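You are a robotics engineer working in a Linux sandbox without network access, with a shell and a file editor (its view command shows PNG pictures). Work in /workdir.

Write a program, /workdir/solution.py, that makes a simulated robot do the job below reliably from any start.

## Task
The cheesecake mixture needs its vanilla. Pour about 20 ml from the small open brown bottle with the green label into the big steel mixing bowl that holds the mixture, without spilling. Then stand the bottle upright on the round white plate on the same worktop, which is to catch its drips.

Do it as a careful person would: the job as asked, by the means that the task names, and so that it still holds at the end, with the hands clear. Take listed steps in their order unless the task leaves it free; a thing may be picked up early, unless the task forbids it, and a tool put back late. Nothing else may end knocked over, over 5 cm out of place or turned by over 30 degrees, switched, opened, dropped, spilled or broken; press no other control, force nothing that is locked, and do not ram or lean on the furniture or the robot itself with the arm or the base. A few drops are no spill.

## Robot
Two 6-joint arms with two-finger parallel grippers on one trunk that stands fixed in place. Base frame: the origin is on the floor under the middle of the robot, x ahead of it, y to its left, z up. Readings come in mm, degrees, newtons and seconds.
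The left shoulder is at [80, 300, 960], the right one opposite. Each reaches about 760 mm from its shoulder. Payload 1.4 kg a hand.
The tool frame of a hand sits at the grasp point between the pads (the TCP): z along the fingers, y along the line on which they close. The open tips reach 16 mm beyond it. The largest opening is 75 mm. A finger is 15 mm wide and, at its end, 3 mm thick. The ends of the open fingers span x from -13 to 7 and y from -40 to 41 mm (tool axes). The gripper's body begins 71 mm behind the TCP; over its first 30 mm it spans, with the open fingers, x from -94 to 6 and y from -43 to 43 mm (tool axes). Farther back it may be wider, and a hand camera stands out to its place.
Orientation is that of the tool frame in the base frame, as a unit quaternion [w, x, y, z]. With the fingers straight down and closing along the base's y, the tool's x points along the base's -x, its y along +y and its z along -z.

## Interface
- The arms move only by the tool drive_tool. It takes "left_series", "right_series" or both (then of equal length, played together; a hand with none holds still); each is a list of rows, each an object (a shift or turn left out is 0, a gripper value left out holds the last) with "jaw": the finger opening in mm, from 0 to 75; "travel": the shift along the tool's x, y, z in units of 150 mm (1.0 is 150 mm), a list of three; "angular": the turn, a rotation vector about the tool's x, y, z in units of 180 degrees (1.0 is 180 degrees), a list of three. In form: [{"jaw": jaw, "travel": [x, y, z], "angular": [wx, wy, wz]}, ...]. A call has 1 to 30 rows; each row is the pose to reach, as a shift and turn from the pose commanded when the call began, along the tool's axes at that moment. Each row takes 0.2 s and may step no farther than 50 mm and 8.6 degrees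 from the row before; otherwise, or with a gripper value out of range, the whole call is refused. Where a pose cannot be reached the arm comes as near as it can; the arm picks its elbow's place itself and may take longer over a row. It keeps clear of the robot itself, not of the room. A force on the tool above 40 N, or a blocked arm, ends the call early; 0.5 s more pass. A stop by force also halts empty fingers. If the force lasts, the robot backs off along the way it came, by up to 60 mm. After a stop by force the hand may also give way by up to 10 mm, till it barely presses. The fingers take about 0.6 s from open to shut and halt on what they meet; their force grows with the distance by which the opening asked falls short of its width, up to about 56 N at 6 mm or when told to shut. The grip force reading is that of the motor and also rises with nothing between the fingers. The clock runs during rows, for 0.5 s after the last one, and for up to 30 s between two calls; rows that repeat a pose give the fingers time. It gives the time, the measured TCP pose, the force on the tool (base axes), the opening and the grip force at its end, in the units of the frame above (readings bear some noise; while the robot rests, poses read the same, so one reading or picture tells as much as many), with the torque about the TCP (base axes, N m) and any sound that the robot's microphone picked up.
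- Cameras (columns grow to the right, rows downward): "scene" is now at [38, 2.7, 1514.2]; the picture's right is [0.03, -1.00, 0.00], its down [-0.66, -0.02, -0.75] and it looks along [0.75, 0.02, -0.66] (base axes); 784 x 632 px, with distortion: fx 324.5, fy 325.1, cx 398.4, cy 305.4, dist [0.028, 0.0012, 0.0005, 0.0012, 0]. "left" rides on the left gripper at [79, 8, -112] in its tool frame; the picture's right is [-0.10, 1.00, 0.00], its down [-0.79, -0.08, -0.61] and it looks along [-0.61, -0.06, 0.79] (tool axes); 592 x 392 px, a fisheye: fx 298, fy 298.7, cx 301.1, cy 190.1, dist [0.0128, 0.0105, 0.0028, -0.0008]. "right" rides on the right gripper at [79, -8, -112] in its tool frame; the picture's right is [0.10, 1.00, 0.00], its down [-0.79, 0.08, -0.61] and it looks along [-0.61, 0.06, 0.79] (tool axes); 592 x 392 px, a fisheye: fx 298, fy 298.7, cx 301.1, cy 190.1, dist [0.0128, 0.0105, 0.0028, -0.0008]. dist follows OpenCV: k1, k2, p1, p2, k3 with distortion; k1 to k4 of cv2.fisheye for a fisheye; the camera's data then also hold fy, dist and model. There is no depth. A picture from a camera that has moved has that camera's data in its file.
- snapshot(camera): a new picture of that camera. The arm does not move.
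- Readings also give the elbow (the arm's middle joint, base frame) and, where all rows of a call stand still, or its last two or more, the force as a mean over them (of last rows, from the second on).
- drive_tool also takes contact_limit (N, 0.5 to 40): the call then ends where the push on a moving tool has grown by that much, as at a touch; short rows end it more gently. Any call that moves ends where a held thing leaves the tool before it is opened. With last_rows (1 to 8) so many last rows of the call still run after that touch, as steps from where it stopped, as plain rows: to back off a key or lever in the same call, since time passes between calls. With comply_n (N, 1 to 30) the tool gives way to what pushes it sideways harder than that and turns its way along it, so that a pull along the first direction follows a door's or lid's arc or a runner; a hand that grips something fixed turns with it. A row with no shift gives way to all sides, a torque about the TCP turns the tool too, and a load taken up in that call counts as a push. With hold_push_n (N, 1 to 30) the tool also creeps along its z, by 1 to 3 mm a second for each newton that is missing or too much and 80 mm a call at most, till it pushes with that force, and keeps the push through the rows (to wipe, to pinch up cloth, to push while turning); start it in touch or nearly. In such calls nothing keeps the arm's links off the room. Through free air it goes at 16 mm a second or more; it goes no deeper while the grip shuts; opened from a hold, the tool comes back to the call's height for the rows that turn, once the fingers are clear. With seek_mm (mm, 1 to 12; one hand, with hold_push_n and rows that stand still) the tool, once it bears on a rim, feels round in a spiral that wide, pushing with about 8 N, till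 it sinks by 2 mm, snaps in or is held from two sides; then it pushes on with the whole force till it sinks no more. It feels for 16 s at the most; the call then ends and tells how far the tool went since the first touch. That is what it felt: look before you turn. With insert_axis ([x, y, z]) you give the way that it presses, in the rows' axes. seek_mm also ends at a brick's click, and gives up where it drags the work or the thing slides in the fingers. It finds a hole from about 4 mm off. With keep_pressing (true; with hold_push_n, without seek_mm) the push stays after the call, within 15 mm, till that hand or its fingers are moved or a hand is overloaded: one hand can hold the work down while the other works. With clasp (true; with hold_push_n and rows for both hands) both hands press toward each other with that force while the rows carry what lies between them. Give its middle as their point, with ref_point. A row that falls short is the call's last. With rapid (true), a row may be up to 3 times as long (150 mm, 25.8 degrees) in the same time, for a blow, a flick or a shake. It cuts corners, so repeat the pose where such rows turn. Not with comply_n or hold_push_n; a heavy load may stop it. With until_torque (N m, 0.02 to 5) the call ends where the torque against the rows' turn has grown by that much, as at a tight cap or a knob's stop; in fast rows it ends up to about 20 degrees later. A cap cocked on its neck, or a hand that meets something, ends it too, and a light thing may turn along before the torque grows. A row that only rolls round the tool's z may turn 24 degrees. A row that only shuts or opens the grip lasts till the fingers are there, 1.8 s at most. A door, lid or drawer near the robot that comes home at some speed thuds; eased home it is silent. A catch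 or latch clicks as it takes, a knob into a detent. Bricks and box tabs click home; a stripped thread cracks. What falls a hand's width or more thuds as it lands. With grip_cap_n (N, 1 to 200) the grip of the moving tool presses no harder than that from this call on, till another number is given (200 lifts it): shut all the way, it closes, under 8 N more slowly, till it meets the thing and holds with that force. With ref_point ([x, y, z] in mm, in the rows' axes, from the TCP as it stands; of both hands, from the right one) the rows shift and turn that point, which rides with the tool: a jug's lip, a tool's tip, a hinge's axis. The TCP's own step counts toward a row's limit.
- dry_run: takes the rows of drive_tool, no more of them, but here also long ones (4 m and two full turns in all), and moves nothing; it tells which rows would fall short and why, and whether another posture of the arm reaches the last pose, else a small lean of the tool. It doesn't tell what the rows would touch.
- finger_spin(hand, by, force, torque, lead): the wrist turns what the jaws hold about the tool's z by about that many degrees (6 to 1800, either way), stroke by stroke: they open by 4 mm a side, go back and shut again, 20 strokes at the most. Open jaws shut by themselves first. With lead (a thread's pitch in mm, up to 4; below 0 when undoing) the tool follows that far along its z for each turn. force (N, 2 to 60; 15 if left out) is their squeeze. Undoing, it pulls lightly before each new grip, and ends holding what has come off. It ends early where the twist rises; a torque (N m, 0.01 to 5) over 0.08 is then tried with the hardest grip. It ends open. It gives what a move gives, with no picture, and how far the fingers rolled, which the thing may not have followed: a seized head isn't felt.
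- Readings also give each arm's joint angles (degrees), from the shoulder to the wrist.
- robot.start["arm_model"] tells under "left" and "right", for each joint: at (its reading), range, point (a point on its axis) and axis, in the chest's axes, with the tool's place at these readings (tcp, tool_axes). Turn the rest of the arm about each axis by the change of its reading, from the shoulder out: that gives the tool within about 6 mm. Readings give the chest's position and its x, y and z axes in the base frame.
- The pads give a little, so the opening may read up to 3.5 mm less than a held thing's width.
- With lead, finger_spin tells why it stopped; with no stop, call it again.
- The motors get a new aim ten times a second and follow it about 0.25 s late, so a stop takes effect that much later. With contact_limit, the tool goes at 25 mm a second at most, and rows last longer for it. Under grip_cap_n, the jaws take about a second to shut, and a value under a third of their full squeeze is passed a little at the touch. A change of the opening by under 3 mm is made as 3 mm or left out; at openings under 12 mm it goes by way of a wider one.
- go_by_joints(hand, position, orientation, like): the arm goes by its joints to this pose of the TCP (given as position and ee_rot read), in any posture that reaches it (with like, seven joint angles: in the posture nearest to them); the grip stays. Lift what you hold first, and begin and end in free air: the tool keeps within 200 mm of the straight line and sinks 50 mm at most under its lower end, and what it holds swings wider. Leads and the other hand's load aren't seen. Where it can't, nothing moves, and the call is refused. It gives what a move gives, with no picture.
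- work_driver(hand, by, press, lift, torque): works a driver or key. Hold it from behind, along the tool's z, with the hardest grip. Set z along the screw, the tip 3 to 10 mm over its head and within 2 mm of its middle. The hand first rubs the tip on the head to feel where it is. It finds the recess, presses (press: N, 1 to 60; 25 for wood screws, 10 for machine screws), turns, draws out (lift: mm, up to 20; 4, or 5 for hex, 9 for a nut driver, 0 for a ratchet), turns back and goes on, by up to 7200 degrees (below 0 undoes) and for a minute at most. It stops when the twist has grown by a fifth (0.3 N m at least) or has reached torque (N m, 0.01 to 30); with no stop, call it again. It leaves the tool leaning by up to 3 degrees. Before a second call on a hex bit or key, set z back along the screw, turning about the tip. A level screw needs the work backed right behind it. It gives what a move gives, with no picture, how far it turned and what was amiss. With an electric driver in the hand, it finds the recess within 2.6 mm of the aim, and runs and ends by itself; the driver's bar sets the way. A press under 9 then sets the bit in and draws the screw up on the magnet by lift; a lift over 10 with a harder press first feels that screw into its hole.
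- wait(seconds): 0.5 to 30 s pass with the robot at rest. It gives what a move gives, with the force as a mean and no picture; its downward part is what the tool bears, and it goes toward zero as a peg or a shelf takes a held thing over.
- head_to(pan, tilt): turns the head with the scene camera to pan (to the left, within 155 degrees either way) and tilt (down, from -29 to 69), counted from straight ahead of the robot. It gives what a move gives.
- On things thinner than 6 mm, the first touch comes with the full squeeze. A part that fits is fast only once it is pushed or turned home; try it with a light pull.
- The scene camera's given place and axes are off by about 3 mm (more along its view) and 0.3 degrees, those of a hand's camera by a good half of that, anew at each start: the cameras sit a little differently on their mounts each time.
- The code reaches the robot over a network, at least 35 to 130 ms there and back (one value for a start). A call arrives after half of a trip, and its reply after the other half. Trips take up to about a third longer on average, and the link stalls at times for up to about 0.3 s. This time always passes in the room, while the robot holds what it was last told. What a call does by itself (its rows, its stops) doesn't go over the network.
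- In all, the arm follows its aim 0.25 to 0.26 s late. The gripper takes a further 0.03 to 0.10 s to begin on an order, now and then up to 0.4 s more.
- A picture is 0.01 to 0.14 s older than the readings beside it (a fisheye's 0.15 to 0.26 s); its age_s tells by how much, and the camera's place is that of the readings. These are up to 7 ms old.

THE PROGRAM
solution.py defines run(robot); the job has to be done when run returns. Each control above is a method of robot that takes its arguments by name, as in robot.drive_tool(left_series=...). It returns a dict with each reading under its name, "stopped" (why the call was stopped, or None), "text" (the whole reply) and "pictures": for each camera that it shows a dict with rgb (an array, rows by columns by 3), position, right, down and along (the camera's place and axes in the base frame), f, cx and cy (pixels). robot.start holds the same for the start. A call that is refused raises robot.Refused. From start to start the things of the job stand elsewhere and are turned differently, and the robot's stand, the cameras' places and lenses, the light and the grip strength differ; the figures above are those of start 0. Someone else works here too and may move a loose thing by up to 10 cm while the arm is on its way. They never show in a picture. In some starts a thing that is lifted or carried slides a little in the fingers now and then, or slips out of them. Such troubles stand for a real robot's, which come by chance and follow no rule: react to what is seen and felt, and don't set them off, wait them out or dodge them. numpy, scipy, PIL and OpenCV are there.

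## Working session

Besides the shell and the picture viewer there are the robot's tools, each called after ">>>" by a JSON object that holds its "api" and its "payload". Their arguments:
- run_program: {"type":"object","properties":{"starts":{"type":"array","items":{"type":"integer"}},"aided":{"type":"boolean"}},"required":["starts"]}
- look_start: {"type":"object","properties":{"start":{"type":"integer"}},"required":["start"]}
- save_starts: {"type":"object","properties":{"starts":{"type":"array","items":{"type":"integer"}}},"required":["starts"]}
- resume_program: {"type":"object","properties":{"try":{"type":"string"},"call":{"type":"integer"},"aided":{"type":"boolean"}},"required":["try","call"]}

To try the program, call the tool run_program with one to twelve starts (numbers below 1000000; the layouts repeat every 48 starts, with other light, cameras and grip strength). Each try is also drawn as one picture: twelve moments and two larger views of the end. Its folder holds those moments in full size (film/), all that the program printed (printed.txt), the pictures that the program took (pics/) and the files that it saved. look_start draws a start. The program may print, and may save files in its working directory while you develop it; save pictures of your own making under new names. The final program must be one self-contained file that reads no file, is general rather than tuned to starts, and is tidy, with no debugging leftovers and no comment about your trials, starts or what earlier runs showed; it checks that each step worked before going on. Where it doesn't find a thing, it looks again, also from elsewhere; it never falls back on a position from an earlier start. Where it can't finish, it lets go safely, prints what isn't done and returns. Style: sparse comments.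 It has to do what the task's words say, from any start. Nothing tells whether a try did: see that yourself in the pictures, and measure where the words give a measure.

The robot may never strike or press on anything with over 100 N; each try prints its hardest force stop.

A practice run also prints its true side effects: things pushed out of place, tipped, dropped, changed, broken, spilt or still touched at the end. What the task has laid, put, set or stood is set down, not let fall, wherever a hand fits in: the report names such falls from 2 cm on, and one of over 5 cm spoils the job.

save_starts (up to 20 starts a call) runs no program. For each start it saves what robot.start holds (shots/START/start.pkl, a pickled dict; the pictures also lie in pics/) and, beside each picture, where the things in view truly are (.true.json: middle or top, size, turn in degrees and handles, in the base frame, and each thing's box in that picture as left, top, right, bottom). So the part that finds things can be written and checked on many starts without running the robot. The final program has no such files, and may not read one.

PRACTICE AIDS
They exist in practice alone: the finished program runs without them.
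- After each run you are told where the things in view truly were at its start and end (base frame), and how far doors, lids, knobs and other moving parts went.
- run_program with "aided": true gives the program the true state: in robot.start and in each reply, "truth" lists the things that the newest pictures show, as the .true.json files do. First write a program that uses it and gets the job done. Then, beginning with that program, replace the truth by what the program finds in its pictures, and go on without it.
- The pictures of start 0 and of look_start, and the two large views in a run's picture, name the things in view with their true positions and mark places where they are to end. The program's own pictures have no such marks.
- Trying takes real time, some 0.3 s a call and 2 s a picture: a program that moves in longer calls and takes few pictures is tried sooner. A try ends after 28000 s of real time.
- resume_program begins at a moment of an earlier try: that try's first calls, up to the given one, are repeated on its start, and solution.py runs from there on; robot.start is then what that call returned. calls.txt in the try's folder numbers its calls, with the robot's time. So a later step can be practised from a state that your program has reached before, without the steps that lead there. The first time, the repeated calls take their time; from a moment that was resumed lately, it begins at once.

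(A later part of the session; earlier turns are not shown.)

```bash
cd /workdir && cat dev/job.py
```

```text
def dosing_angle(onset):
    """How much further the bottle tilts after its first drops to give the dose; a low level gives less a degree."""
    return 0.55 + DOSE / (5.3 - 0.14 * (onset - 82))


class Job:
    def __init__(self, robot):
        self.robot = robot
        # The pouring grip is flat and shallow, so that the lower finger stays out of the stream.
        self.left = Hand(robot, 'left', pitch=26, height=52, short=7)
        self.right = Hand(robot, 'right', pitch=26, height=58, short=3)
        self.bowl, self.plate, self.free_spot = None, None, None
        self.poured, self.trail, self.doubts = False, [], []

    def picture(self, camera):
        reply = self.robot.snapshot(camera=camera)
        self.truth = {t['name']: t for t in reply.get('truth', [])}  #DEV
        return reply['pictures'][camera]

    def view(self, camera):
        return View(self.picture(camera))

    def doubt(self, what, times):
        """Start the step anew, unless that has been done so many times for the same reason."""
        self.doubts.append(what)
        if self.doubts.count(what) <= times:
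            raise Retry(what)

    def locate(self, finder, least, name, view):
        for pose in [None] + HEAD_POSES:
            if pose:
                self.robot.head_to(pan=pose[0], tilt=pose[1])
                view = self.view('scene')
            place, score = finder(view)
            log('locate', name, pose, None if place is None else place.round(), round(score, 2))  #DEV
            if score > least:
                return place
        raise Failed(f'the {name} was not found')

    def survey(self):
        view = self.view('scene')
        self.bowl = self.locate(find_bowl, BOWL_SEEN, 'bowl', view)
        self.plate = self.locate(find_plate, PLATE_SEEN, 'plate', view)
        spot = self.locate(find_standing_bottle, BOTTLE_SEEN, 'standing bottle', view)
        if apart(spot, self.plate) < PLATE_R:
            spot = self.locate(lambda v: find_standing_bottle(v, PLATE_WELL_Z), BOTTLE_SEEN, 'standing bottle', view)
        return spot

    def approach_direction(self, hand, spot):
        straight = bearing(spot - hand.arm.shoulder)
        to_bowl = flat(self.bowl - spot)
        if np.linalg.norm(to_bowl) < BOWL_R + 110:
            straight += np.clip(bearing(to_bowl) - straight, -25, 25)
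        return heading(straight)

    def serves(self, hand, spot, above):
        ahead = self.approach_direction(hand, spot)
        return hand.reaches(spot + (hand.height + above) * UP - hand.short * ahead, grip_frame(UP, -ahead, hand.pitch))

    def take(self, hand, spot):
        ahead, base, axis = self.approach_direction(hand, spot), spot, UP
        stages = [(135, 105, 48), (100, 40, 30), (60, 10, hand.pitch), (hand.short, 0, hand.pitch)]
        stage = 0
        for _ in range(14):
            back, above, pitch = stages[stage]
            R = grip_frame(axis, -ahead, pitch)
            p = base + (hand.height + above) * axis - back * ahead
            if stage == 0:
                p = hand.within_reach(p, R)
            hand.go(p, R, mm=30 if stage < 2 else 14)
            seen, seen_axis, score = spot_bottle(self.view(hand.name), base, axis)
            show(hand, f'take {stage} seen {(seen - base).round(1)} {np.degrees(seen_axis[:2]).round(1)} {score:.2f}')  #DEV
            if score < LIKELY or apart(seen, spot) > 45:
                raise Retry('the bottle is no longer where it stood')
            base, axis = seen, seen_axis
            miss = grip_frame(axis, -ahead, 0).T @ (base + hand.height * axis - hand.short * ahead - hand.p)
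            slant = angle_between(hand.R[:, 2], -axis) - (90 - hand.pitch)
            if stage < 3:
                stage += 1
            elif np.all(np.abs(miss) < [4, 5, 3]) and abs(slant) < 2:
                break
        else:
            raise Retry('the fingers could not be lined up with the bottle')
        log('miss', miss.round(1), round(slant, 1))  #DEV
        hand.set_jaw(0)
        show(hand, f'shut {hand.last[hand.name + "_finger_force"]}')  #DEV
        if not 42 < hand.gap < 54:
            raise Retry('the fingers missed the bottle')
        hand.held, hand.width = (hand.R.T @ (base - hand.p), hand.R.T @ axis), hand.gap
        self.check_hold(hand)
        base, hand.vertical = hand.bottle()
        hand.offset = np.clip(base - spot, [-12, -12, -20], [12, 12, 45])
        hand.roll_error = turn_between(hand.held[1], hand.R.T @ UP)
        log('offset', hand.offset.round(), 'vertical', np.degrees(hand.vertical[:2]).round(1))  #DEV

    def check_hold(self, hand):
        base, axis, score = fit_bottle(self.view(hand.name), *hand.bottle(), 24, 0.08)
        if score > LIKELY:
            hand.held = hand.R.T @ (base - hand.p), hand.R.T @ axis
        log('hold', round(score, 2), 'h', (-hand.held[0] @ hand.held[1]).round(1), 'pitch', np.degrees(np.arcsin(-hand.held[1][2])).round(1), 'lip', (hand.held[0] + BOTTLE_H * hand.held[1]).round(1), 'read', (hand.bottle()[0] + 62 * hand.bottle()[1]).round(), tr(self))  #DEV

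    def lift(self, hand):
        p, R = hand.p, hand.R
        hand.shift(45 * UP + 6 * unit(flat(R[:, 2])), mm=12)
        hand.go(hand.within_reach(p + CARRY * UP, R, 25), R, 2, 5, mm=12)
        show(hand, 'lift')  #DEV
        self.check_hold(hand)

    def let_go(self, hand):
        hand.held = None
        if hand.jaw < 75:
            hand.set_jaw(75)
        back = -unit(flat(hand.R[:, 2]))
        hand.shift(45 * back + 14 * UP, mm=15)
        show(hand, 'backed')  #DEV
        if apart(hand.p, hand.arm.shoulder) > 380 and hand.p[2] < WORKTOP + 150:
            R = grip_frame(UP, back, 48)
            hand.go(hand.within_reach(hand.p + 85 * back + 95 * UP, R), R)
        hand.go(*hand.rest)

    def pour_pose(self, tilt, raised, back=0.0, z=POUR_Z):
        """The left hand's pose with the lip over the bowl or so far short of it, the wrist raised by an angle."""
        hand, toward, t, e = self.left, heading(POUR_BEARING), np.radians(tilt), np.radians(raised)
        axis, top = UP * np.cos(t) + toward * np.sin(t), UP * np.sin(t) - toward * np.cos(t)
        base, held_axis = hand.held
        R = grip_frame(axis, heading(POUR_BEARING + 90) * np.cos(e) + top * np.sin(e), hand.pitch)
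        R = turn_between(R @ hand.roll_error @ held_axis, axis) @ R
        lip = self.bowl + LIP_OFFSET + flat(hand.offset) - back * toward
        p = lip - R @ (base + BOTTLE_H * held_axis)
        return np.r_[p[:2], z + 1.4 * hand.offset[2]], R

    def rolled(self, p, R, by):
        """The pose after a turn of the last joint alone that tilts the bottle by so many degrees."""
        pivot = p + R @ self.left.arm.wrist
        Q = turn(R[:, 2] * np.radians(by) / (R[:, 2] @ heading(POUR_BEARING + 90)))
        return pivot + Q @ (p - pivot), Q @ R

    def tilt(self):
        return angle_between(self.left.R @ self.left.roll_error @ self.left.held[1], UP)

    def check_pouring_grip(self):
        base, axis = self.left.held
        if -base @ axis > self.left.height + 11 or np.degrees(np.arcsin(-axis[2])) > self.left.pitch + 8:
            self.doubt('the bottle has slid too far in the fingers to be poured from', 3)

    def bowl_shift(self):
        """How far the bowl lies from its place under the lip, as the left hand's camera sees both."""
        view = self.view('left')
        level = turn_between(find_vertical(view)[0], UP)
        view.axes = view.axes @ level.T
        span = np.arange(-130, 131, 6.0)
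        centre, score = find_bowl(view, self.bowl + lattice(span, span, np.arange(-5, 50, 8.0)))
        base, axis = self.left.bottle()
        lip = view.eye + level @ (base + BOTTLE_H * axis - view.eye)
        log('bowl again', (lip - centre - LIP_OFFSET).round(), round(score, 2))  #DEV
        if score < BOWL_SEEN:
            self.doubt('the bowl is not seen under the bottle', 1)
            return np.zeros(3)
        return flat(centre + LIP_OFFSET - lip)

    def carry_to_bowl(self):
        """The open bottle rises upright over its free spot and is tilted only above the rim."""
        hand = self.left
        self.check_pouring_grip()
        p, R = self.standing_pose(hand, self.free_spot, RIM_Z + 30 - WORKTOP)
        hand.go(hand.within_reach(p, R), R, mm=20, deg=4)
        show(hand, 'high')  #DEV
        self.check_hold(hand)
        self.check_pouring_grip()
        self.trail = [(hand.within_reach(p, R), R)]
        raised = next((e for e in (22, 18, 14, 10, 5) if hand.reaches(*self.rolled(*self.pour_pose(82, e), 11), 55)), 0)
        p, R = self.pour_pose(55, raised / 2, 70)
        hand.go(hand.within_reach(p, R), R, mm=22, deg=5)
        show(hand, 'way')  #DEV
        self.check_hold(hand)
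        self.trail.append((hand.within_reach(p, R), R))
        for _ in range(3):
            hand.go(*self.rolled(*self.pour_pose(82, raised), -14), 3, 6, mm=15, deg=3)
            show(hand, f'over {raised} tilt {self.tilt():.1f}')  #DEV
            self.check_hold(hand)
            shift = self.bowl_shift()
            if np.linalg.norm(shift) < 25:
                return
            self.bowl = self.bowl + shift
        raise Retry('the lip could not be brought over the bowl')

    def tip(self, by, pace=2):
        """Only the wrist turns, as a jerk of the arm would slop the liquid and shake the camera."""
        hand, n = self.left, int(np.ceil(abs(by) / pace))
        if not hand.play([self.rolled(hand.aim_p, hand.aim_R, part) for part in np.linspace(0, by, n + 1)[1:]]):
            raise Failed('the bottle cannot be tilted far enough')
        log(f'tip {by:.2f} -> {self.tilt():.2f} read {angle_between(hand.bottle()[1], UP):.2f} t {hand.time}', tr2(hand), hand.q)  #DEV

    def watch(self):
        """Nine pictures from the left hand once it has come to rest."""
        pictures = []
        for _ in range(20):
            pictures.append(self.picture('left'))
            if len(pictures) >= 11 and np.ptp([p['position'] for p in pictures[-10:]], axis=0).max() < 0.4:
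                break
        return pictures[-9:]

    def flow(self, pictures, up):
        base, axis = self.left.bottle()
        return flicker(pictures, base + BOTTLE_H * axis, up, heading(POUR_BEARING))

    def gauge(self):
        """While nothing runs yet: the true vertical, the error of the read tilt and the pictures' own flicker."""
        ups, errors, calm = [], [], []
        for tilt in (73.5, 75, 76.5, 78):
            self.tip(max(0.5, tilt - self.tilt() - np.median(errors or [0])))
            pictures = self.watch()
            view = View(pictures[-1])
            _, axis, score = fit_bottle(view, *self.left.bottle(), 12, 0.08)
            up, support = find_vertical(view)
            log('  tilt error', round(angle_between(axis, up) - self.tilt(), 2), round(score, 2), round(support), np.degrees(up[:2]).round(1))  #DEV
            if score > LIKELY and support > 400:
                ups.append(up)
                errors.append(angle_between(axis, up) - self.tilt())
            calm.append(self.flow(pictures, np.median(ups or [UP], 0))[0])
        log('calm', np.round(calm, 1))  #DEV
        return np.median(ups or [UP], 0), np.median(errors or [0]), np.median(calm)

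    def pour(self):
        """Tilt in small steps until drops are seen; the dose is then a matter of the further tilt."""
        up, error, calm = self.gauge()
        tilts, wet = [self.tilt()], [False]
        while sum(wet[-4:]) < 2:
            if self.tilt() + error > 93:
                raise Failed('nothing was seen to run from the bottle')
            self.tip(0.8 if self.tilt() + error < 80 else 0.4)
            inside, outside = self.flow(self.watch(), up)
            tilts.append(self.tilt())
            wet.append(inside > max(4.5, 1.8 * calm, 2.2 + outside))
            log('  flow', round(inside / max(4.5, 1.8 * calm, 2.2 + outside), 2), 'of', 5, round(inside, 1), round(outside, 1), round(calm, 1))  #DEV
        self.poured = True
        first = wet.index(True, -4)
        onset = np.mean(tilts[first - 1:first + 1])
        goal = onset + dosing_angle(onset + error)
        log('ONSET', round(onset, 2), 'error', round(error, 2))  #DEV
        for _ in range(12):
            if goal - self.tilt() < 0.12:
                break
            self.tip(min(0.9, goal - self.tilt()))
        self.left.read(self.robot.wait(seconds=6))
        log('END', round(self.tilt(), 2), 'goal', round(goal, 2), self.left.time)  #DEV

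    def carry_back(self):
        if self.left.held and self.tilt() > 70:
            self.tip(66 - self.tilt(), 5)
            self.robot.wait(seconds=2)
        while self.trail:
            self.left.go(*self.trail.pop(), mm=22, deg=5)
            show(self.left, 'back')  #DEV

    def plate_spot(self, hand):
        inward = unit(flat(hand.arm.shoulder - self.plate))
        return next((s for s in (self.plate + d * inward for d in (0, 8, 16)) if self.serves(hand, s, 45)), None)

    def relay_spot(self):
        """A place for both hands, at or near the one where the bottle stood."""
        ways = [unit(flat(thing - self.free_spot)) for thing in (self.plate, self.bowl)]
        for spot in (self.free_spot + d * way for d in range(0, 200, 15) for way in ways):
            if apart(spot, self.plate) > PLATE_R + 50 and apart(spot, self.bowl) > BOWL_R + 45 \
                    and self.serves(self.left, spot, CARRY) and self.serves(self.right, spot, CARRY):
                return spot
        raise Failed('there is no place that both hands reach')

    def safe_spot(self, hand):
        """Back to the free spot; a bottle that hangs by its neck goes down where it is, clear of the plate's rim."""
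        here = hand.bottle()[0] - hand.offset
        if hand.width > 42 or here[2] > WORKTOP + CARRY + 25:
            return self.free_spot if apart(self.free_spot, self.plate) > PLATE_R + 30 else self.relay_spot()
        if apart(here, self.plate) > PLATE_R + 35:
            return np.r_[here[:2], WORKTOP]
        on_plate = self.plate_spot(hand)
        return on_plate if self.poured and on_plate is not None else self.free_spot

    def standing_pose(self, hand, spot, above):
        """The pose that holds the bottle upright so far over a spot."""
        ahead = self.approach_direction(hand, spot)
        upright = unit(hand.vertical + 0.02 * ahead)
        R = grip_frame(upright, -ahead, hand.pitch)
        R = turn_between(R @ hand.held[1], upright) @ R
        return spot + hand.offset + above * UP - R @ hand.held[0], R

    def hover(self, hand, spot):
        """Come down to carrying height first, then travel low and slowly."""
        start = np.r_[(hand.bottle()[0] - hand.offset)[:2], WORKTOP]
        if hand.bottle()[0][2] - hand.offset[2] > WORKTOP + CARRY + 25:
            hand.go(*self.standing_pose(hand, self.free_spot, CARRY), mm=20, deg=4)
            start = self.free_spot
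        for via in np.linspace(start, np.r_[spot[:2], WORKTOP], 2 + int(np.linalg.norm(spot - start) / 90))[1:]:
            p, R = self.standing_pose(hand, via, CARRY)
            hand.go(hand.within_reach(p, R, 25), R, mm=14, deg=4)
            show(hand, f'via {tr2(hand)}')  #DEV

    def hover_over_plate(self, hand):
        """The spot on the plate under the bottle, or None if this hand does not reach the plate."""
        for _ in range(4):
            spot = self.plate_spot(hand)
            if spot is None:
                return None
            self.hover(hand, spot)
            seen, score = find_plate(self.view('scene'))
            log('plate again', (seen - self.plate).round(), round(score, 2))  #DEV
            if score < PLATE_SEEN:
                self.doubt('the plate is not seen under the bottle', 1)
            if score < PLATE_SEEN or apart(seen, self.plate) < 12:
                return spot
            self.plate = seen
        raise Retry('the plate keeps moving')

    def lower(self, hand, spot):
        """Go down until the support bears the bottle."""
        self.check_hold(hand)
        top = hand.p[2]
        hand.go(*self.standing_pose(hand, spot, 22), mm=12, deg=3)
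        heights = [hand.p[2]] * 2
        for _ in range(24):
            hand.shift(-5 * UP)
            heights.append(hand.p[2])
            borne = hand.p[2] - hand.aim_p[2]
            log(f'down {hand.bottle()[0][2] - hand.offset[2] - spot[2]:.1f} borne {borne:.1f}', tr2(hand))  #DEV
            stalled = len(heights) > 3 and heights[-3] - heights[-1] < 4 and top - heights[-1] > 15
            if borne > 25 or (borne > 1 and stalled):
                hand.held = None
                return
        raise Failed('the bottle met no support')

    def choose_hand(self, spot):
        order = [self.left, self.right]
        if self.poured and self.plate_spot(self.right) is not None:
            order.reverse()
        for hand, above in zip(order, (15, 0)):
            if self.serves(hand, spot, above):
                return hand
        raise Failed('the bottle is out of reach')

    def move_bottle(self, hand, spot):
        """One grip: pour if that is due, then on to the plate or to where the other hand can take over."""
        self.take(hand, spot)
        if spot[2] == WORKTOP:
            self.free_spot = spot
        self.lift(hand)
        if not self.poured and hand is self.left:
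            self.carry_to_bowl()
            self.pour()
            self.carry_back()
            after_pour(self)  #DEV
        goal = self.hover_over_plate(hand) if self.poured else None
        if goal is None:
            goal = self.relay_spot()
            self.hover(hand, goal)
        self.lower(hand, goal)

    def make_safe(self, hand):
        """Leave the bowl, stand a bottle that is still held, and take the hand away."""
        for _ in range(4):
            with suppress(Retry, Failed):
                self.carry_back()
                if hand.held:
                    spot = self.safe_spot(hand)
                    log('safe spot', spot.round())  #DEV
                    self.hover(hand, spot)
                    self.lower(hand, spot)
                break
        self.let_go(hand)

    def run(self):
        for hand in (self.left, self.right):
            hand.go(*hand.rest)
        for _ in range(14):
            spot = self.survey()
            if self.poured and apart(spot, self.plate) < 45:
                return
            hand = self.choose_hand(spot)
            try:
                self.move_bottle(hand, spot)
            except Retry as trouble:
                print(f'{trouble}; trying again')
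                show(hand, f'LOST {trouble} {tr2(hand)}')  #DEV
            except Stop: return  #DEV
            except (Failed, self.robot.Refused):
                self.make_safe(hand)
                raise
            self.make_safe(hand)
        raise Failed('the bottle kept getting away')


def run(robot):
    job = Job(robot)
    try:
        job.run()
    except (Failed, robot.Refused) as trouble:
        log('FAILED', trouble)  #DEV
        undone = 'the bottle is not standing on the plate' + ('' if job.poured else ' and the vanilla is not poured')
        print(f'Not done: {undone}, because {trouble}.')
    else:
        print('The vanilla is poured and the bottle stands on the plate.')
```

```bash
cd /workdir && cat dev/vis.py; cat dev/build.py; cat dev/x_dump.py; cat dev/sum.sh dev/pl.sh dev/lg.sh
```

```text
class View:
    def __init__(self, picture):
        self.cam = picture
        self.eye = np.array(picture['position'], float)
        self.axes = np.array([picture['right'], picture['down'], picture['along']], float)
        self.rgb = picture['rgb'].astype(np.float32)
        self.log = np.log(cv2.GaussianBlur(self.rgb, (0, 0), 0.6) + 10)

    def project(self, points):
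        c, k = self.cam, self.cam['dist']
        x, y, z = np.moveaxis((points - self.eye) @ self.axes.T, -1, 0)
        if c['model'] == 'fisheye':
            r = np.hypot(x, y) + 1e-9
            t = np.arctan2(r, z)
            s = t * np.polyval([k[3], k[2], k[1], k[0], 1], t * t) / r
            x, y = x * s, y * s
        else:
            z = np.maximum(z, 0.2 * np.hypot(x, y) + 1e-6)
            a, b = x / z, y / z
            r2 = a * a + b * b
            s = np.polyval([k[4], k[1], k[0], 1], r2)
            x = a * s + 2 * k[2] * a * b + k[3] * (r2 + 2 * a * a)
            y = b * s + k[2] * (r2 + 2 * b * b) + 2 * k[3] * a * b
        return np.stack([c['cx'] + c['f'] * x, c['cy'] + c['fy'] * y], -1)

    def ray(self, pixels):
        c = self.cam
        K = np.array([[c['f'], 0, c['cx']], [0, c['fy'], c['cy']], [0, 0, 1]])
        undo = cv2.fisheye.undistortPoints if c['model'] == 'fisheye' else cv2.undistortPoints
        xy = undo(np.reshape(pixels, (-1, 1, 2)).astype(float), K, np.array(c['dist'], float))
        return unit(xy.reshape(np.shape(pixels)) @ self.axes[:2] + self.axes[2])

    def sample(self, image, points):
        uv = self.project(points).astype(np.float32).reshape(len(points), -1, 2)
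        out = cv2.remap(image, uv[..., 0], uv[..., 1], cv2.INTER_LINEAR, borderMode=cv2.BORDER_REPLICATE)
        return out.reshape(points.shape[:-1] + image.shape[2:])

    def pixel_mm(self, point):
        return np.linalg.norm(point - self.eye) / self.cam['f']

    def green(self):
        r, g, b = np.moveaxis(self.log, -1, 0)
        return np.clip(np.minimum(g - r, 1.5 * (g - b) + 0.25) / 0.3, 0, 1)


def climb(score, start, spread, rounds=14, count=250):
    rng = np.random.default_rng(0)
    best, cov = np.array(start, float), np.diag(np.square(spread, dtype=float))
    for _ in range(rounds):
        tries = rng.multivariate_normal(best, cov, count)
        tries[0] = best
        values = score(tries)
        top = np.argsort(-values)[:count // 10]
        best, cov = tries[top[0]], 0.4 * cov + 0.6 * np.cov(tries[top].T)
    return best, values[top[0]]


def lattice(*ranges):
    return np.stack(np.meshgrid(*ranges, indexing='ij'), -1).reshape(-1, len(ranges))


def label_score(view, green, middle, axis, reach):
    """How well bottles with these label middles and axes fit: both stripes, the outline and the green."""
    base = middle - np.mean(STRIPES) * axis
    side = unit(np.cross(axis, view.eye - middle))
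    front = np.cross(side, axis)

    def surface(angles, heights, radius):
        ring = np.cos(angles)[..., None] * front[:, None] + np.sin(angles)[..., None] * side[:, None]
        return (base[:, None] + radius * ring)[:, :, None] + np.asarray(heights)[:, None] * axis[:, None, None]

    around = np.radians(np.linspace(-66, 66, 15))[None]
    offsets = np.array([-1, -1, 1, 1]) * STRIPE_W / 2 + np.array([-1, 1, -1, 1]) * np.minimum(reach, [9, 2, 2, 9])
    red = view.sample(view.log, surface(around, np.add.outer(STRIPES, offsets).ravel(), BOTTLE_R))[..., 0]
    red = red.reshape(len(middle), -1, 2, 4)
    rise, fall = red[..., 1] - red[..., 0], red[..., 2] - red[..., 3]
    stripes = np.tanh(0.35 * (rise + fall) + 0.6 * np.minimum(rise, fall)).mean(1)

    limb = np.arccos(BOTTLE_R / np.linalg.norm(np.cross(axis, view.eye - middle), axis=1))[:, None] * [-1, 1]
    heights = np.linspace(6, 68, 16)
    step = view.sample(view.log, surface(limb, heights, BOTTLE_R - reach)) \
        - view.sample(view.log, surface(limb, heights, BOTTLE_R + reach))
    outline = np.tanh(np.linalg.norm(step, axis=-1)).mean((1, 2))

    heights = np.linspace(16, 57, 6)
    colour = view.sample(green, surface(around, heights, BOTTLE_R)).mean((1, 2)) \
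        - view.sample(green, surface(limb, heights, BOTTLE_R + 2 + 2 * reach)).mean((1, 2))
    return 0.3 * stripes.sum(1) + 0.4 * stripes.min(1) + 0.6 * outline + 0.5 * np.minimum(colour, 0.35)


def green_patches(green, least):
    mask = cv2.morphologyEx((green > 0.7).astype(np.uint8), cv2.MORPH_CLOSE, np.ones((3, 3), np.uint8))
    _, _, stats, centres = cv2.connectedComponentsWithStats(mask)
    order = 1 + np.argsort(-stats[1:, cv2.CC_STAT_AREA])
    return [(centres[i], stats[i, cv2.CC_STAT_HEIGHT]) for i in order[:12] if stats[i, cv2.CC_STAT_AREA] >= least]


def within_work_area(p):
    return 300 < p[0] < 900 and abs(p[1]) < 450


def find_standing_bottle(view, floor=WORKTOP):
    green, height = view.green(), floor + np.mean(STRIPES)
    found, most = None, 0.0
    for pixel, _ in green_patches(green, 8):
        ray = view.ray(pixel)
        guess = view.eye + ray * (height - view.eye[2]) / min(ray[2], -0.05)
        if not within_work_area(guess):
            continue

        def score(xy):
            middle = np.c_[xy, np.full(len(xy), height)]
            return label_score(view, green, middle, np.tile(UP, (len(xy), 1)), view.pixel_mm(guess))

        grid = guess[:2] + lattice(np.arange(-40, 70, 2.0), np.arange(-36, 37, 2.0))
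        xy, value = climb(score, grid[np.argmax(score(grid))], [2, 2], 5, 100)
        if value > most:
            found, most = np.r_[xy, floor], value
    return found, most


def fit_bottle(view, base, axis, leeway=45, nearer=0.2):
    """The bottle's base and axis near a guess, in the frame that the camera's readings give."""
    green = view.green()
    middle = base + np.mean(STRIPES) * axis
    distance = np.linalg.norm(middle - view.eye)
    depth = (middle - view.eye) / distance
    side = unit(np.cross(axis, depth))
    frame = np.array([side, np.cross(depth, side), depth])

    def pose(x):
        at = view.eye + (middle - view.eye + x[:, :2] @ frame[:2]) * (1 + x[:, 2:3] / distance)
        return at, unit(axis + np.radians(x[:, 3:]) @ [side, np.cross(axis, side)])

    def score(reach):
        reach = max(reach, view.pixel_mm(middle))
        return lambda x: label_score(view, green, *pose(x), reach) - 0.0004 * np.square(x[:, 3:]).sum(1)

    span = np.arange(-leeway, leeway + 1, 3.0)
    grid = lattice(span, span, np.linspace(-nearer, nearer, 7) * distance, [0], [0])
    values = np.concatenate([score(3.0)(part) for part in np.array_split(grid, 1 + len(grid) // 2000)])
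    fits = [climb(score(2.0), grid[i], [3, 2, 0.04 * distance, 4, 3], 6, 200) for i in np.argsort(-values)[:4]]
    x = max(fits, key=lambda fit: fit[1])[0]
    x, value = climb(score(0.9), x, [1, 1, 0.015 * distance, 1.5, 2])
    at, axis = pose(x[None])
    return at[0] - np.mean(STRIPES) * axis[0], axis[0], value


def spot_bottle(view, base, axis):
    """The upright bottle in a hand camera's view: near the guess, else at any green patch."""
    best = fit_bottle(view, base, axis)
    for pixel, rows in green_patches(view.green(), 120)[:4]:
        if best[2] > SURE:
            break
        middle = view.eye + view.ray(pixel) * (STRIPES[1] - STRIPES[0] - STRIPE_W) * view.cam['f'] / rows
        if np.linalg.norm(middle - base) < 200:
            fit = fit_bottle(view, middle - np.mean(STRIPES) * axis, axis, 30, 0.3)
            best = max(best, fit, key=lambda f: f[2])
    return best


def circle(centres, radius, count=72):
    a = np.linspace(0, 2 * np.pi, count, endpoint=False)
    return centres[:, None] + radius * np.c_[np.cos(a), np.sin(a), 0 * a]


def find_circle(score, grid):
    values = np.concatenate([score(part, 6.0) for part in np.array_split(grid, 1 + len(grid) // 4000)])
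    spread = np.minimum(np.ptp(grid, axis=0), 5)
    fits = [climb(lambda at: score(at, 3.0), grid[i], spread, 7, 100) for i in np.argsort(-values)[:5]]
    return max(fits, key=lambda fit: fit[1])


def work_area(z):
    return lattice(np.arange(400, 900, 5.0), np.arange(-450, 450, 5.0), [z])


def find_plate(view):
    grey = view.log.min(-1)

    def score(centres, reach):
        inner, outer, well = (view.sample(grey, circle(centres + (PLATE_RIM_Z - PLATE_WELL_Z) * UP, radius))
                              for radius in (PLATE_R - reach - 1, PLATE_R + reach + 1, PLATE_R * 0.6))
        return np.tanh(0.7 * np.minimum(inner - outer, well - outer + 0.3)).mean(1)

    return find_circle(score, work_area(PLATE_WELL_Z))


def find_bowl(view, grid=None):
    """The centre of the rim: the picture's edges run along both of its circles, and the mixture lies within."""
    grid = work_area(RIM_Z) if grid is None else grid
    warm = np.clip(view.log[..., 1] - view.log[..., 2], -0.1, 0.15)
    slopes = {}
    for reach, mm in ((6.0, 3.0), (3.0, 1.1)):
        blur = max(0.7, mm / view.pixel_mm(grid.mean(0)))
        dy, dx = np.gradient(cv2.GaussianBlur(view.log.mean(-1), (0, 0), blur)[1:-1, 1:-1] * blur)
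        slopes[reach] = np.pad(np.dstack([dx, dy]), ((1, 1), (1, 1), (0, 0)))

    def score(centres, reach):
        total = view.sample(warm, circle(centres, 0.6 * BOWL_R))
        for ring in (circle(centres, BOWL_R), circle(centres, BOWL_R - RIM_W)):
            uv, slope = view.project(ring), view.sample(slopes[reach], ring)
            way = unit(np.roll(uv, 1, 1) - np.roll(uv, -1, 1))
            along, across = (slope * way).sum(-1), (slope * way[..., ::-1]) @ [1, -1]
            total = total + np.tanh(25 * np.maximum(np.abs(across) - 4 * np.abs(along), 0)) / 2
        return total.mean(1)

    return find_circle(score, grid)


def find_vertical(view):
    """The direction that the room's upright edges share, in the frame that the camera's readings give."""
    grey = cv2.createCLAHE(3.0, (4, 4)).apply(view.rgb[..., 2].astype(np.uint8))
    ends = view.ray(cv2.createLineSegmentDetector().detect(grey)[0].reshape(-1, 2, 2))
    normals = np.cross(ends[:, 0], ends[:, 1])
    pixels = np.linalg.norm(normals, axis=1) * view.cam['f']
    normals, pixels = unit(normals[pixels > 18]), pixels[pixels > 18]

    def score(leans):
        off = np.degrees(unit(np.c_[np.radians(leans), np.ones(len(leans))]) @ normals.T)
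        return np.exp(-np.square(off)) @ pixels

    grid = lattice(np.arange(-9, 9.1, 0.5), np.arange(-9, 9.1, 0.5))
    lean, support = climb(score, grid[np.argmax(score(grid))], [0.4, 0.4], 5, 100)
    return unit(np.r_[np.radians(lean), 1]), support


def flicker(pictures, lip, up, toward):
    """How strongly streaks come and go in a resting camera's pictures: under the lip, and well away from there."""
    frames = np.array([p['rgb'] for p in pictures], np.float32)
    typical = np.median(frames, 0)
    lit = ((typical > 40) & (typical < 210)).all(-1)
    gains = frames[:, lit].sum(1) / typical[lit].sum(0)
    frames = np.minimum(frames / gains[:, None, None], 250 / gains.max(0)).mean(-1)

    corners = View(pictures[0]).project(lip + np.array([[-70, -32], [-200, -45], [-200, 50], [-70, 32]]) @ [up, toward])
    band = cv2.fillConvexPoly(np.zeros(lit.shape, np.uint8), corners.astype(np.int32), 1)
    away = cv2.dilate(band, np.ones((301, 141), np.uint8)) > cv2.dilate(band, np.ones((61, 61), np.uint8))
    fall = unit(corners[1] + corners[2] - corners[0] - corners[3])
    y, x = np.mgrid[-7:8, -7:8]
    along, across = x * fall[0] + y * fall[1], y * fall[0] - x * fall[1]
    thin, wide = (np.exp(-0.5 * (along / 2.2) ** 2 - 0.5 * (across / width) ** 2) for width in (0.9, 3.0))
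    streaks = np.array([cv2.filter2D(frame, -1, thin / thin.sum() - wide / wide.sum()) for frame in frames])

    typical = np.median(streaks, 0)
    excess = np.abs(streaks - typical) - 0.15 * (cv2.dilate(typical, None) - cv2.erode(typical, None))
    peaks = np.array([e == cv2.dilate(e, np.ones((5, 5), np.uint8)) for e in excess])
    inside, outside = (np.sort(excess[peaks & mask])[::-1] for mask in (band > 0, away))
    return inside[10:30].mean(), outside[30:60].mean()
import sys,re
mode=sys.argv[1]
s=''.join(open(f'/workdir/dev/{f}.py').read() for f in ('base','vis','job'))
if mode=='final':
    s='\n'.join(l for l in s.split('\n') if not l.endswith('#DEV'))
else:
    s+=open('/workdir/dev/devlog.py').read()+''.join('\n'+open(f).read() for f in sys.argv[2:])
open('/workdir/solution.py','w').write(s)
compile(s,'solution.py','exec')
after_pour = dump
#!/bin/bash
for f in "$@"; do echo "== $f"; /workdir/dev/lg.sh $f/log.txt | awk '/^tip/{t=$4} /flow/{if($2>0.75) fl=fl sprintf("%.1f:%.1f ", t, $2)} /^hold/{h=h sprintf("%s/%.0f ",int($4+.5),$6)} /again/{a=a $0 "; "} /^ONSET/{print " " fl $0} /^END/{print " " $0} /LOST|FAILED|ODD|no longer/{sub(/ err .* gap/," gap"); print " " substr($0,1,170)} END{print " " h; print " " a}' | sed 's/, /,/g; s/  */ /g'; done
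#!/bin/bash
# pour steps: tilt est:flow
for f in "$@"; do echo -n "$f: "; /workdir/dev/lg.sh $f/log.txt | awk '/^tip/{t=$4} /tilt error/{printf "e%s ", $3} /flow/{printf "%.1f:%.1f%s ", t, $2, ($4>5?"*":"")} /ONSET|END|LOST|FAILED/{sub(/\|.*/,""); printf "\n   %s ", $0}' | sed 's/, /,/g; s/  */ /g' ; echo; done
#!/bin/bash
# compact log view
sed -E "s/np\.float64//g; s/\[ +/[/g; s/ +/ /g; s/\.0([],) ])/\1/g; s/\. / /g; s/\.\]/]/g; s/ Fz.*//; s/'TRUE', //" "$@"
```

```bash
cd /workdir && cat dev/devlog.py && python3 dev/build.py dev dev/x_dump.py && wc solution.py
```

```text
def log(*a):
    with open('log.txt', 'a') as f: print(*a, file=f)

def show(h, tag):
    e = np.degrees(turn_of(h.R @ h.aim_R.T))
    log(tag, '| t', h.time, 'p', h.p.round(0), 'err', (h.p - h.aim_p).round(0), e.round(1), 'q', h.q.round(0), 'gap', h.gap, 'Fz', h.last[h.name + '_force'][2])

def tr(job):
    t = job.truth.get('vanilla extract bottle')
    return 'TRUE', t and (t['centre'], t['tilt'], t['foot_top_z'])

def tr2(h):
    t = [x for x in h.last.get('truth', []) if 'extract' in x['name']]
    return t and (t[0]['centre'], t[0]['tilt'], t[0]['foot_top_z'][0])

class Stop(Exception):
    pass

def after_pour(job):
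    pass

def dump(job):
    hand = job.left
    R = grip_frame(unit(heading(60) - 0.4 * UP), heading(150), 21)
    p = np.array([job.bowl[0] - 90, job.bowl[1] - 300, 1010.])
    hand.go(p + 30 * UP, hand.R); hand.go(p, R, deg=8)
    job.robot.wait(seconds=25)
    log('dumped', tr2(hand), hand.p.round())
    raise Stop
  872  4742 39873 solution.py
```

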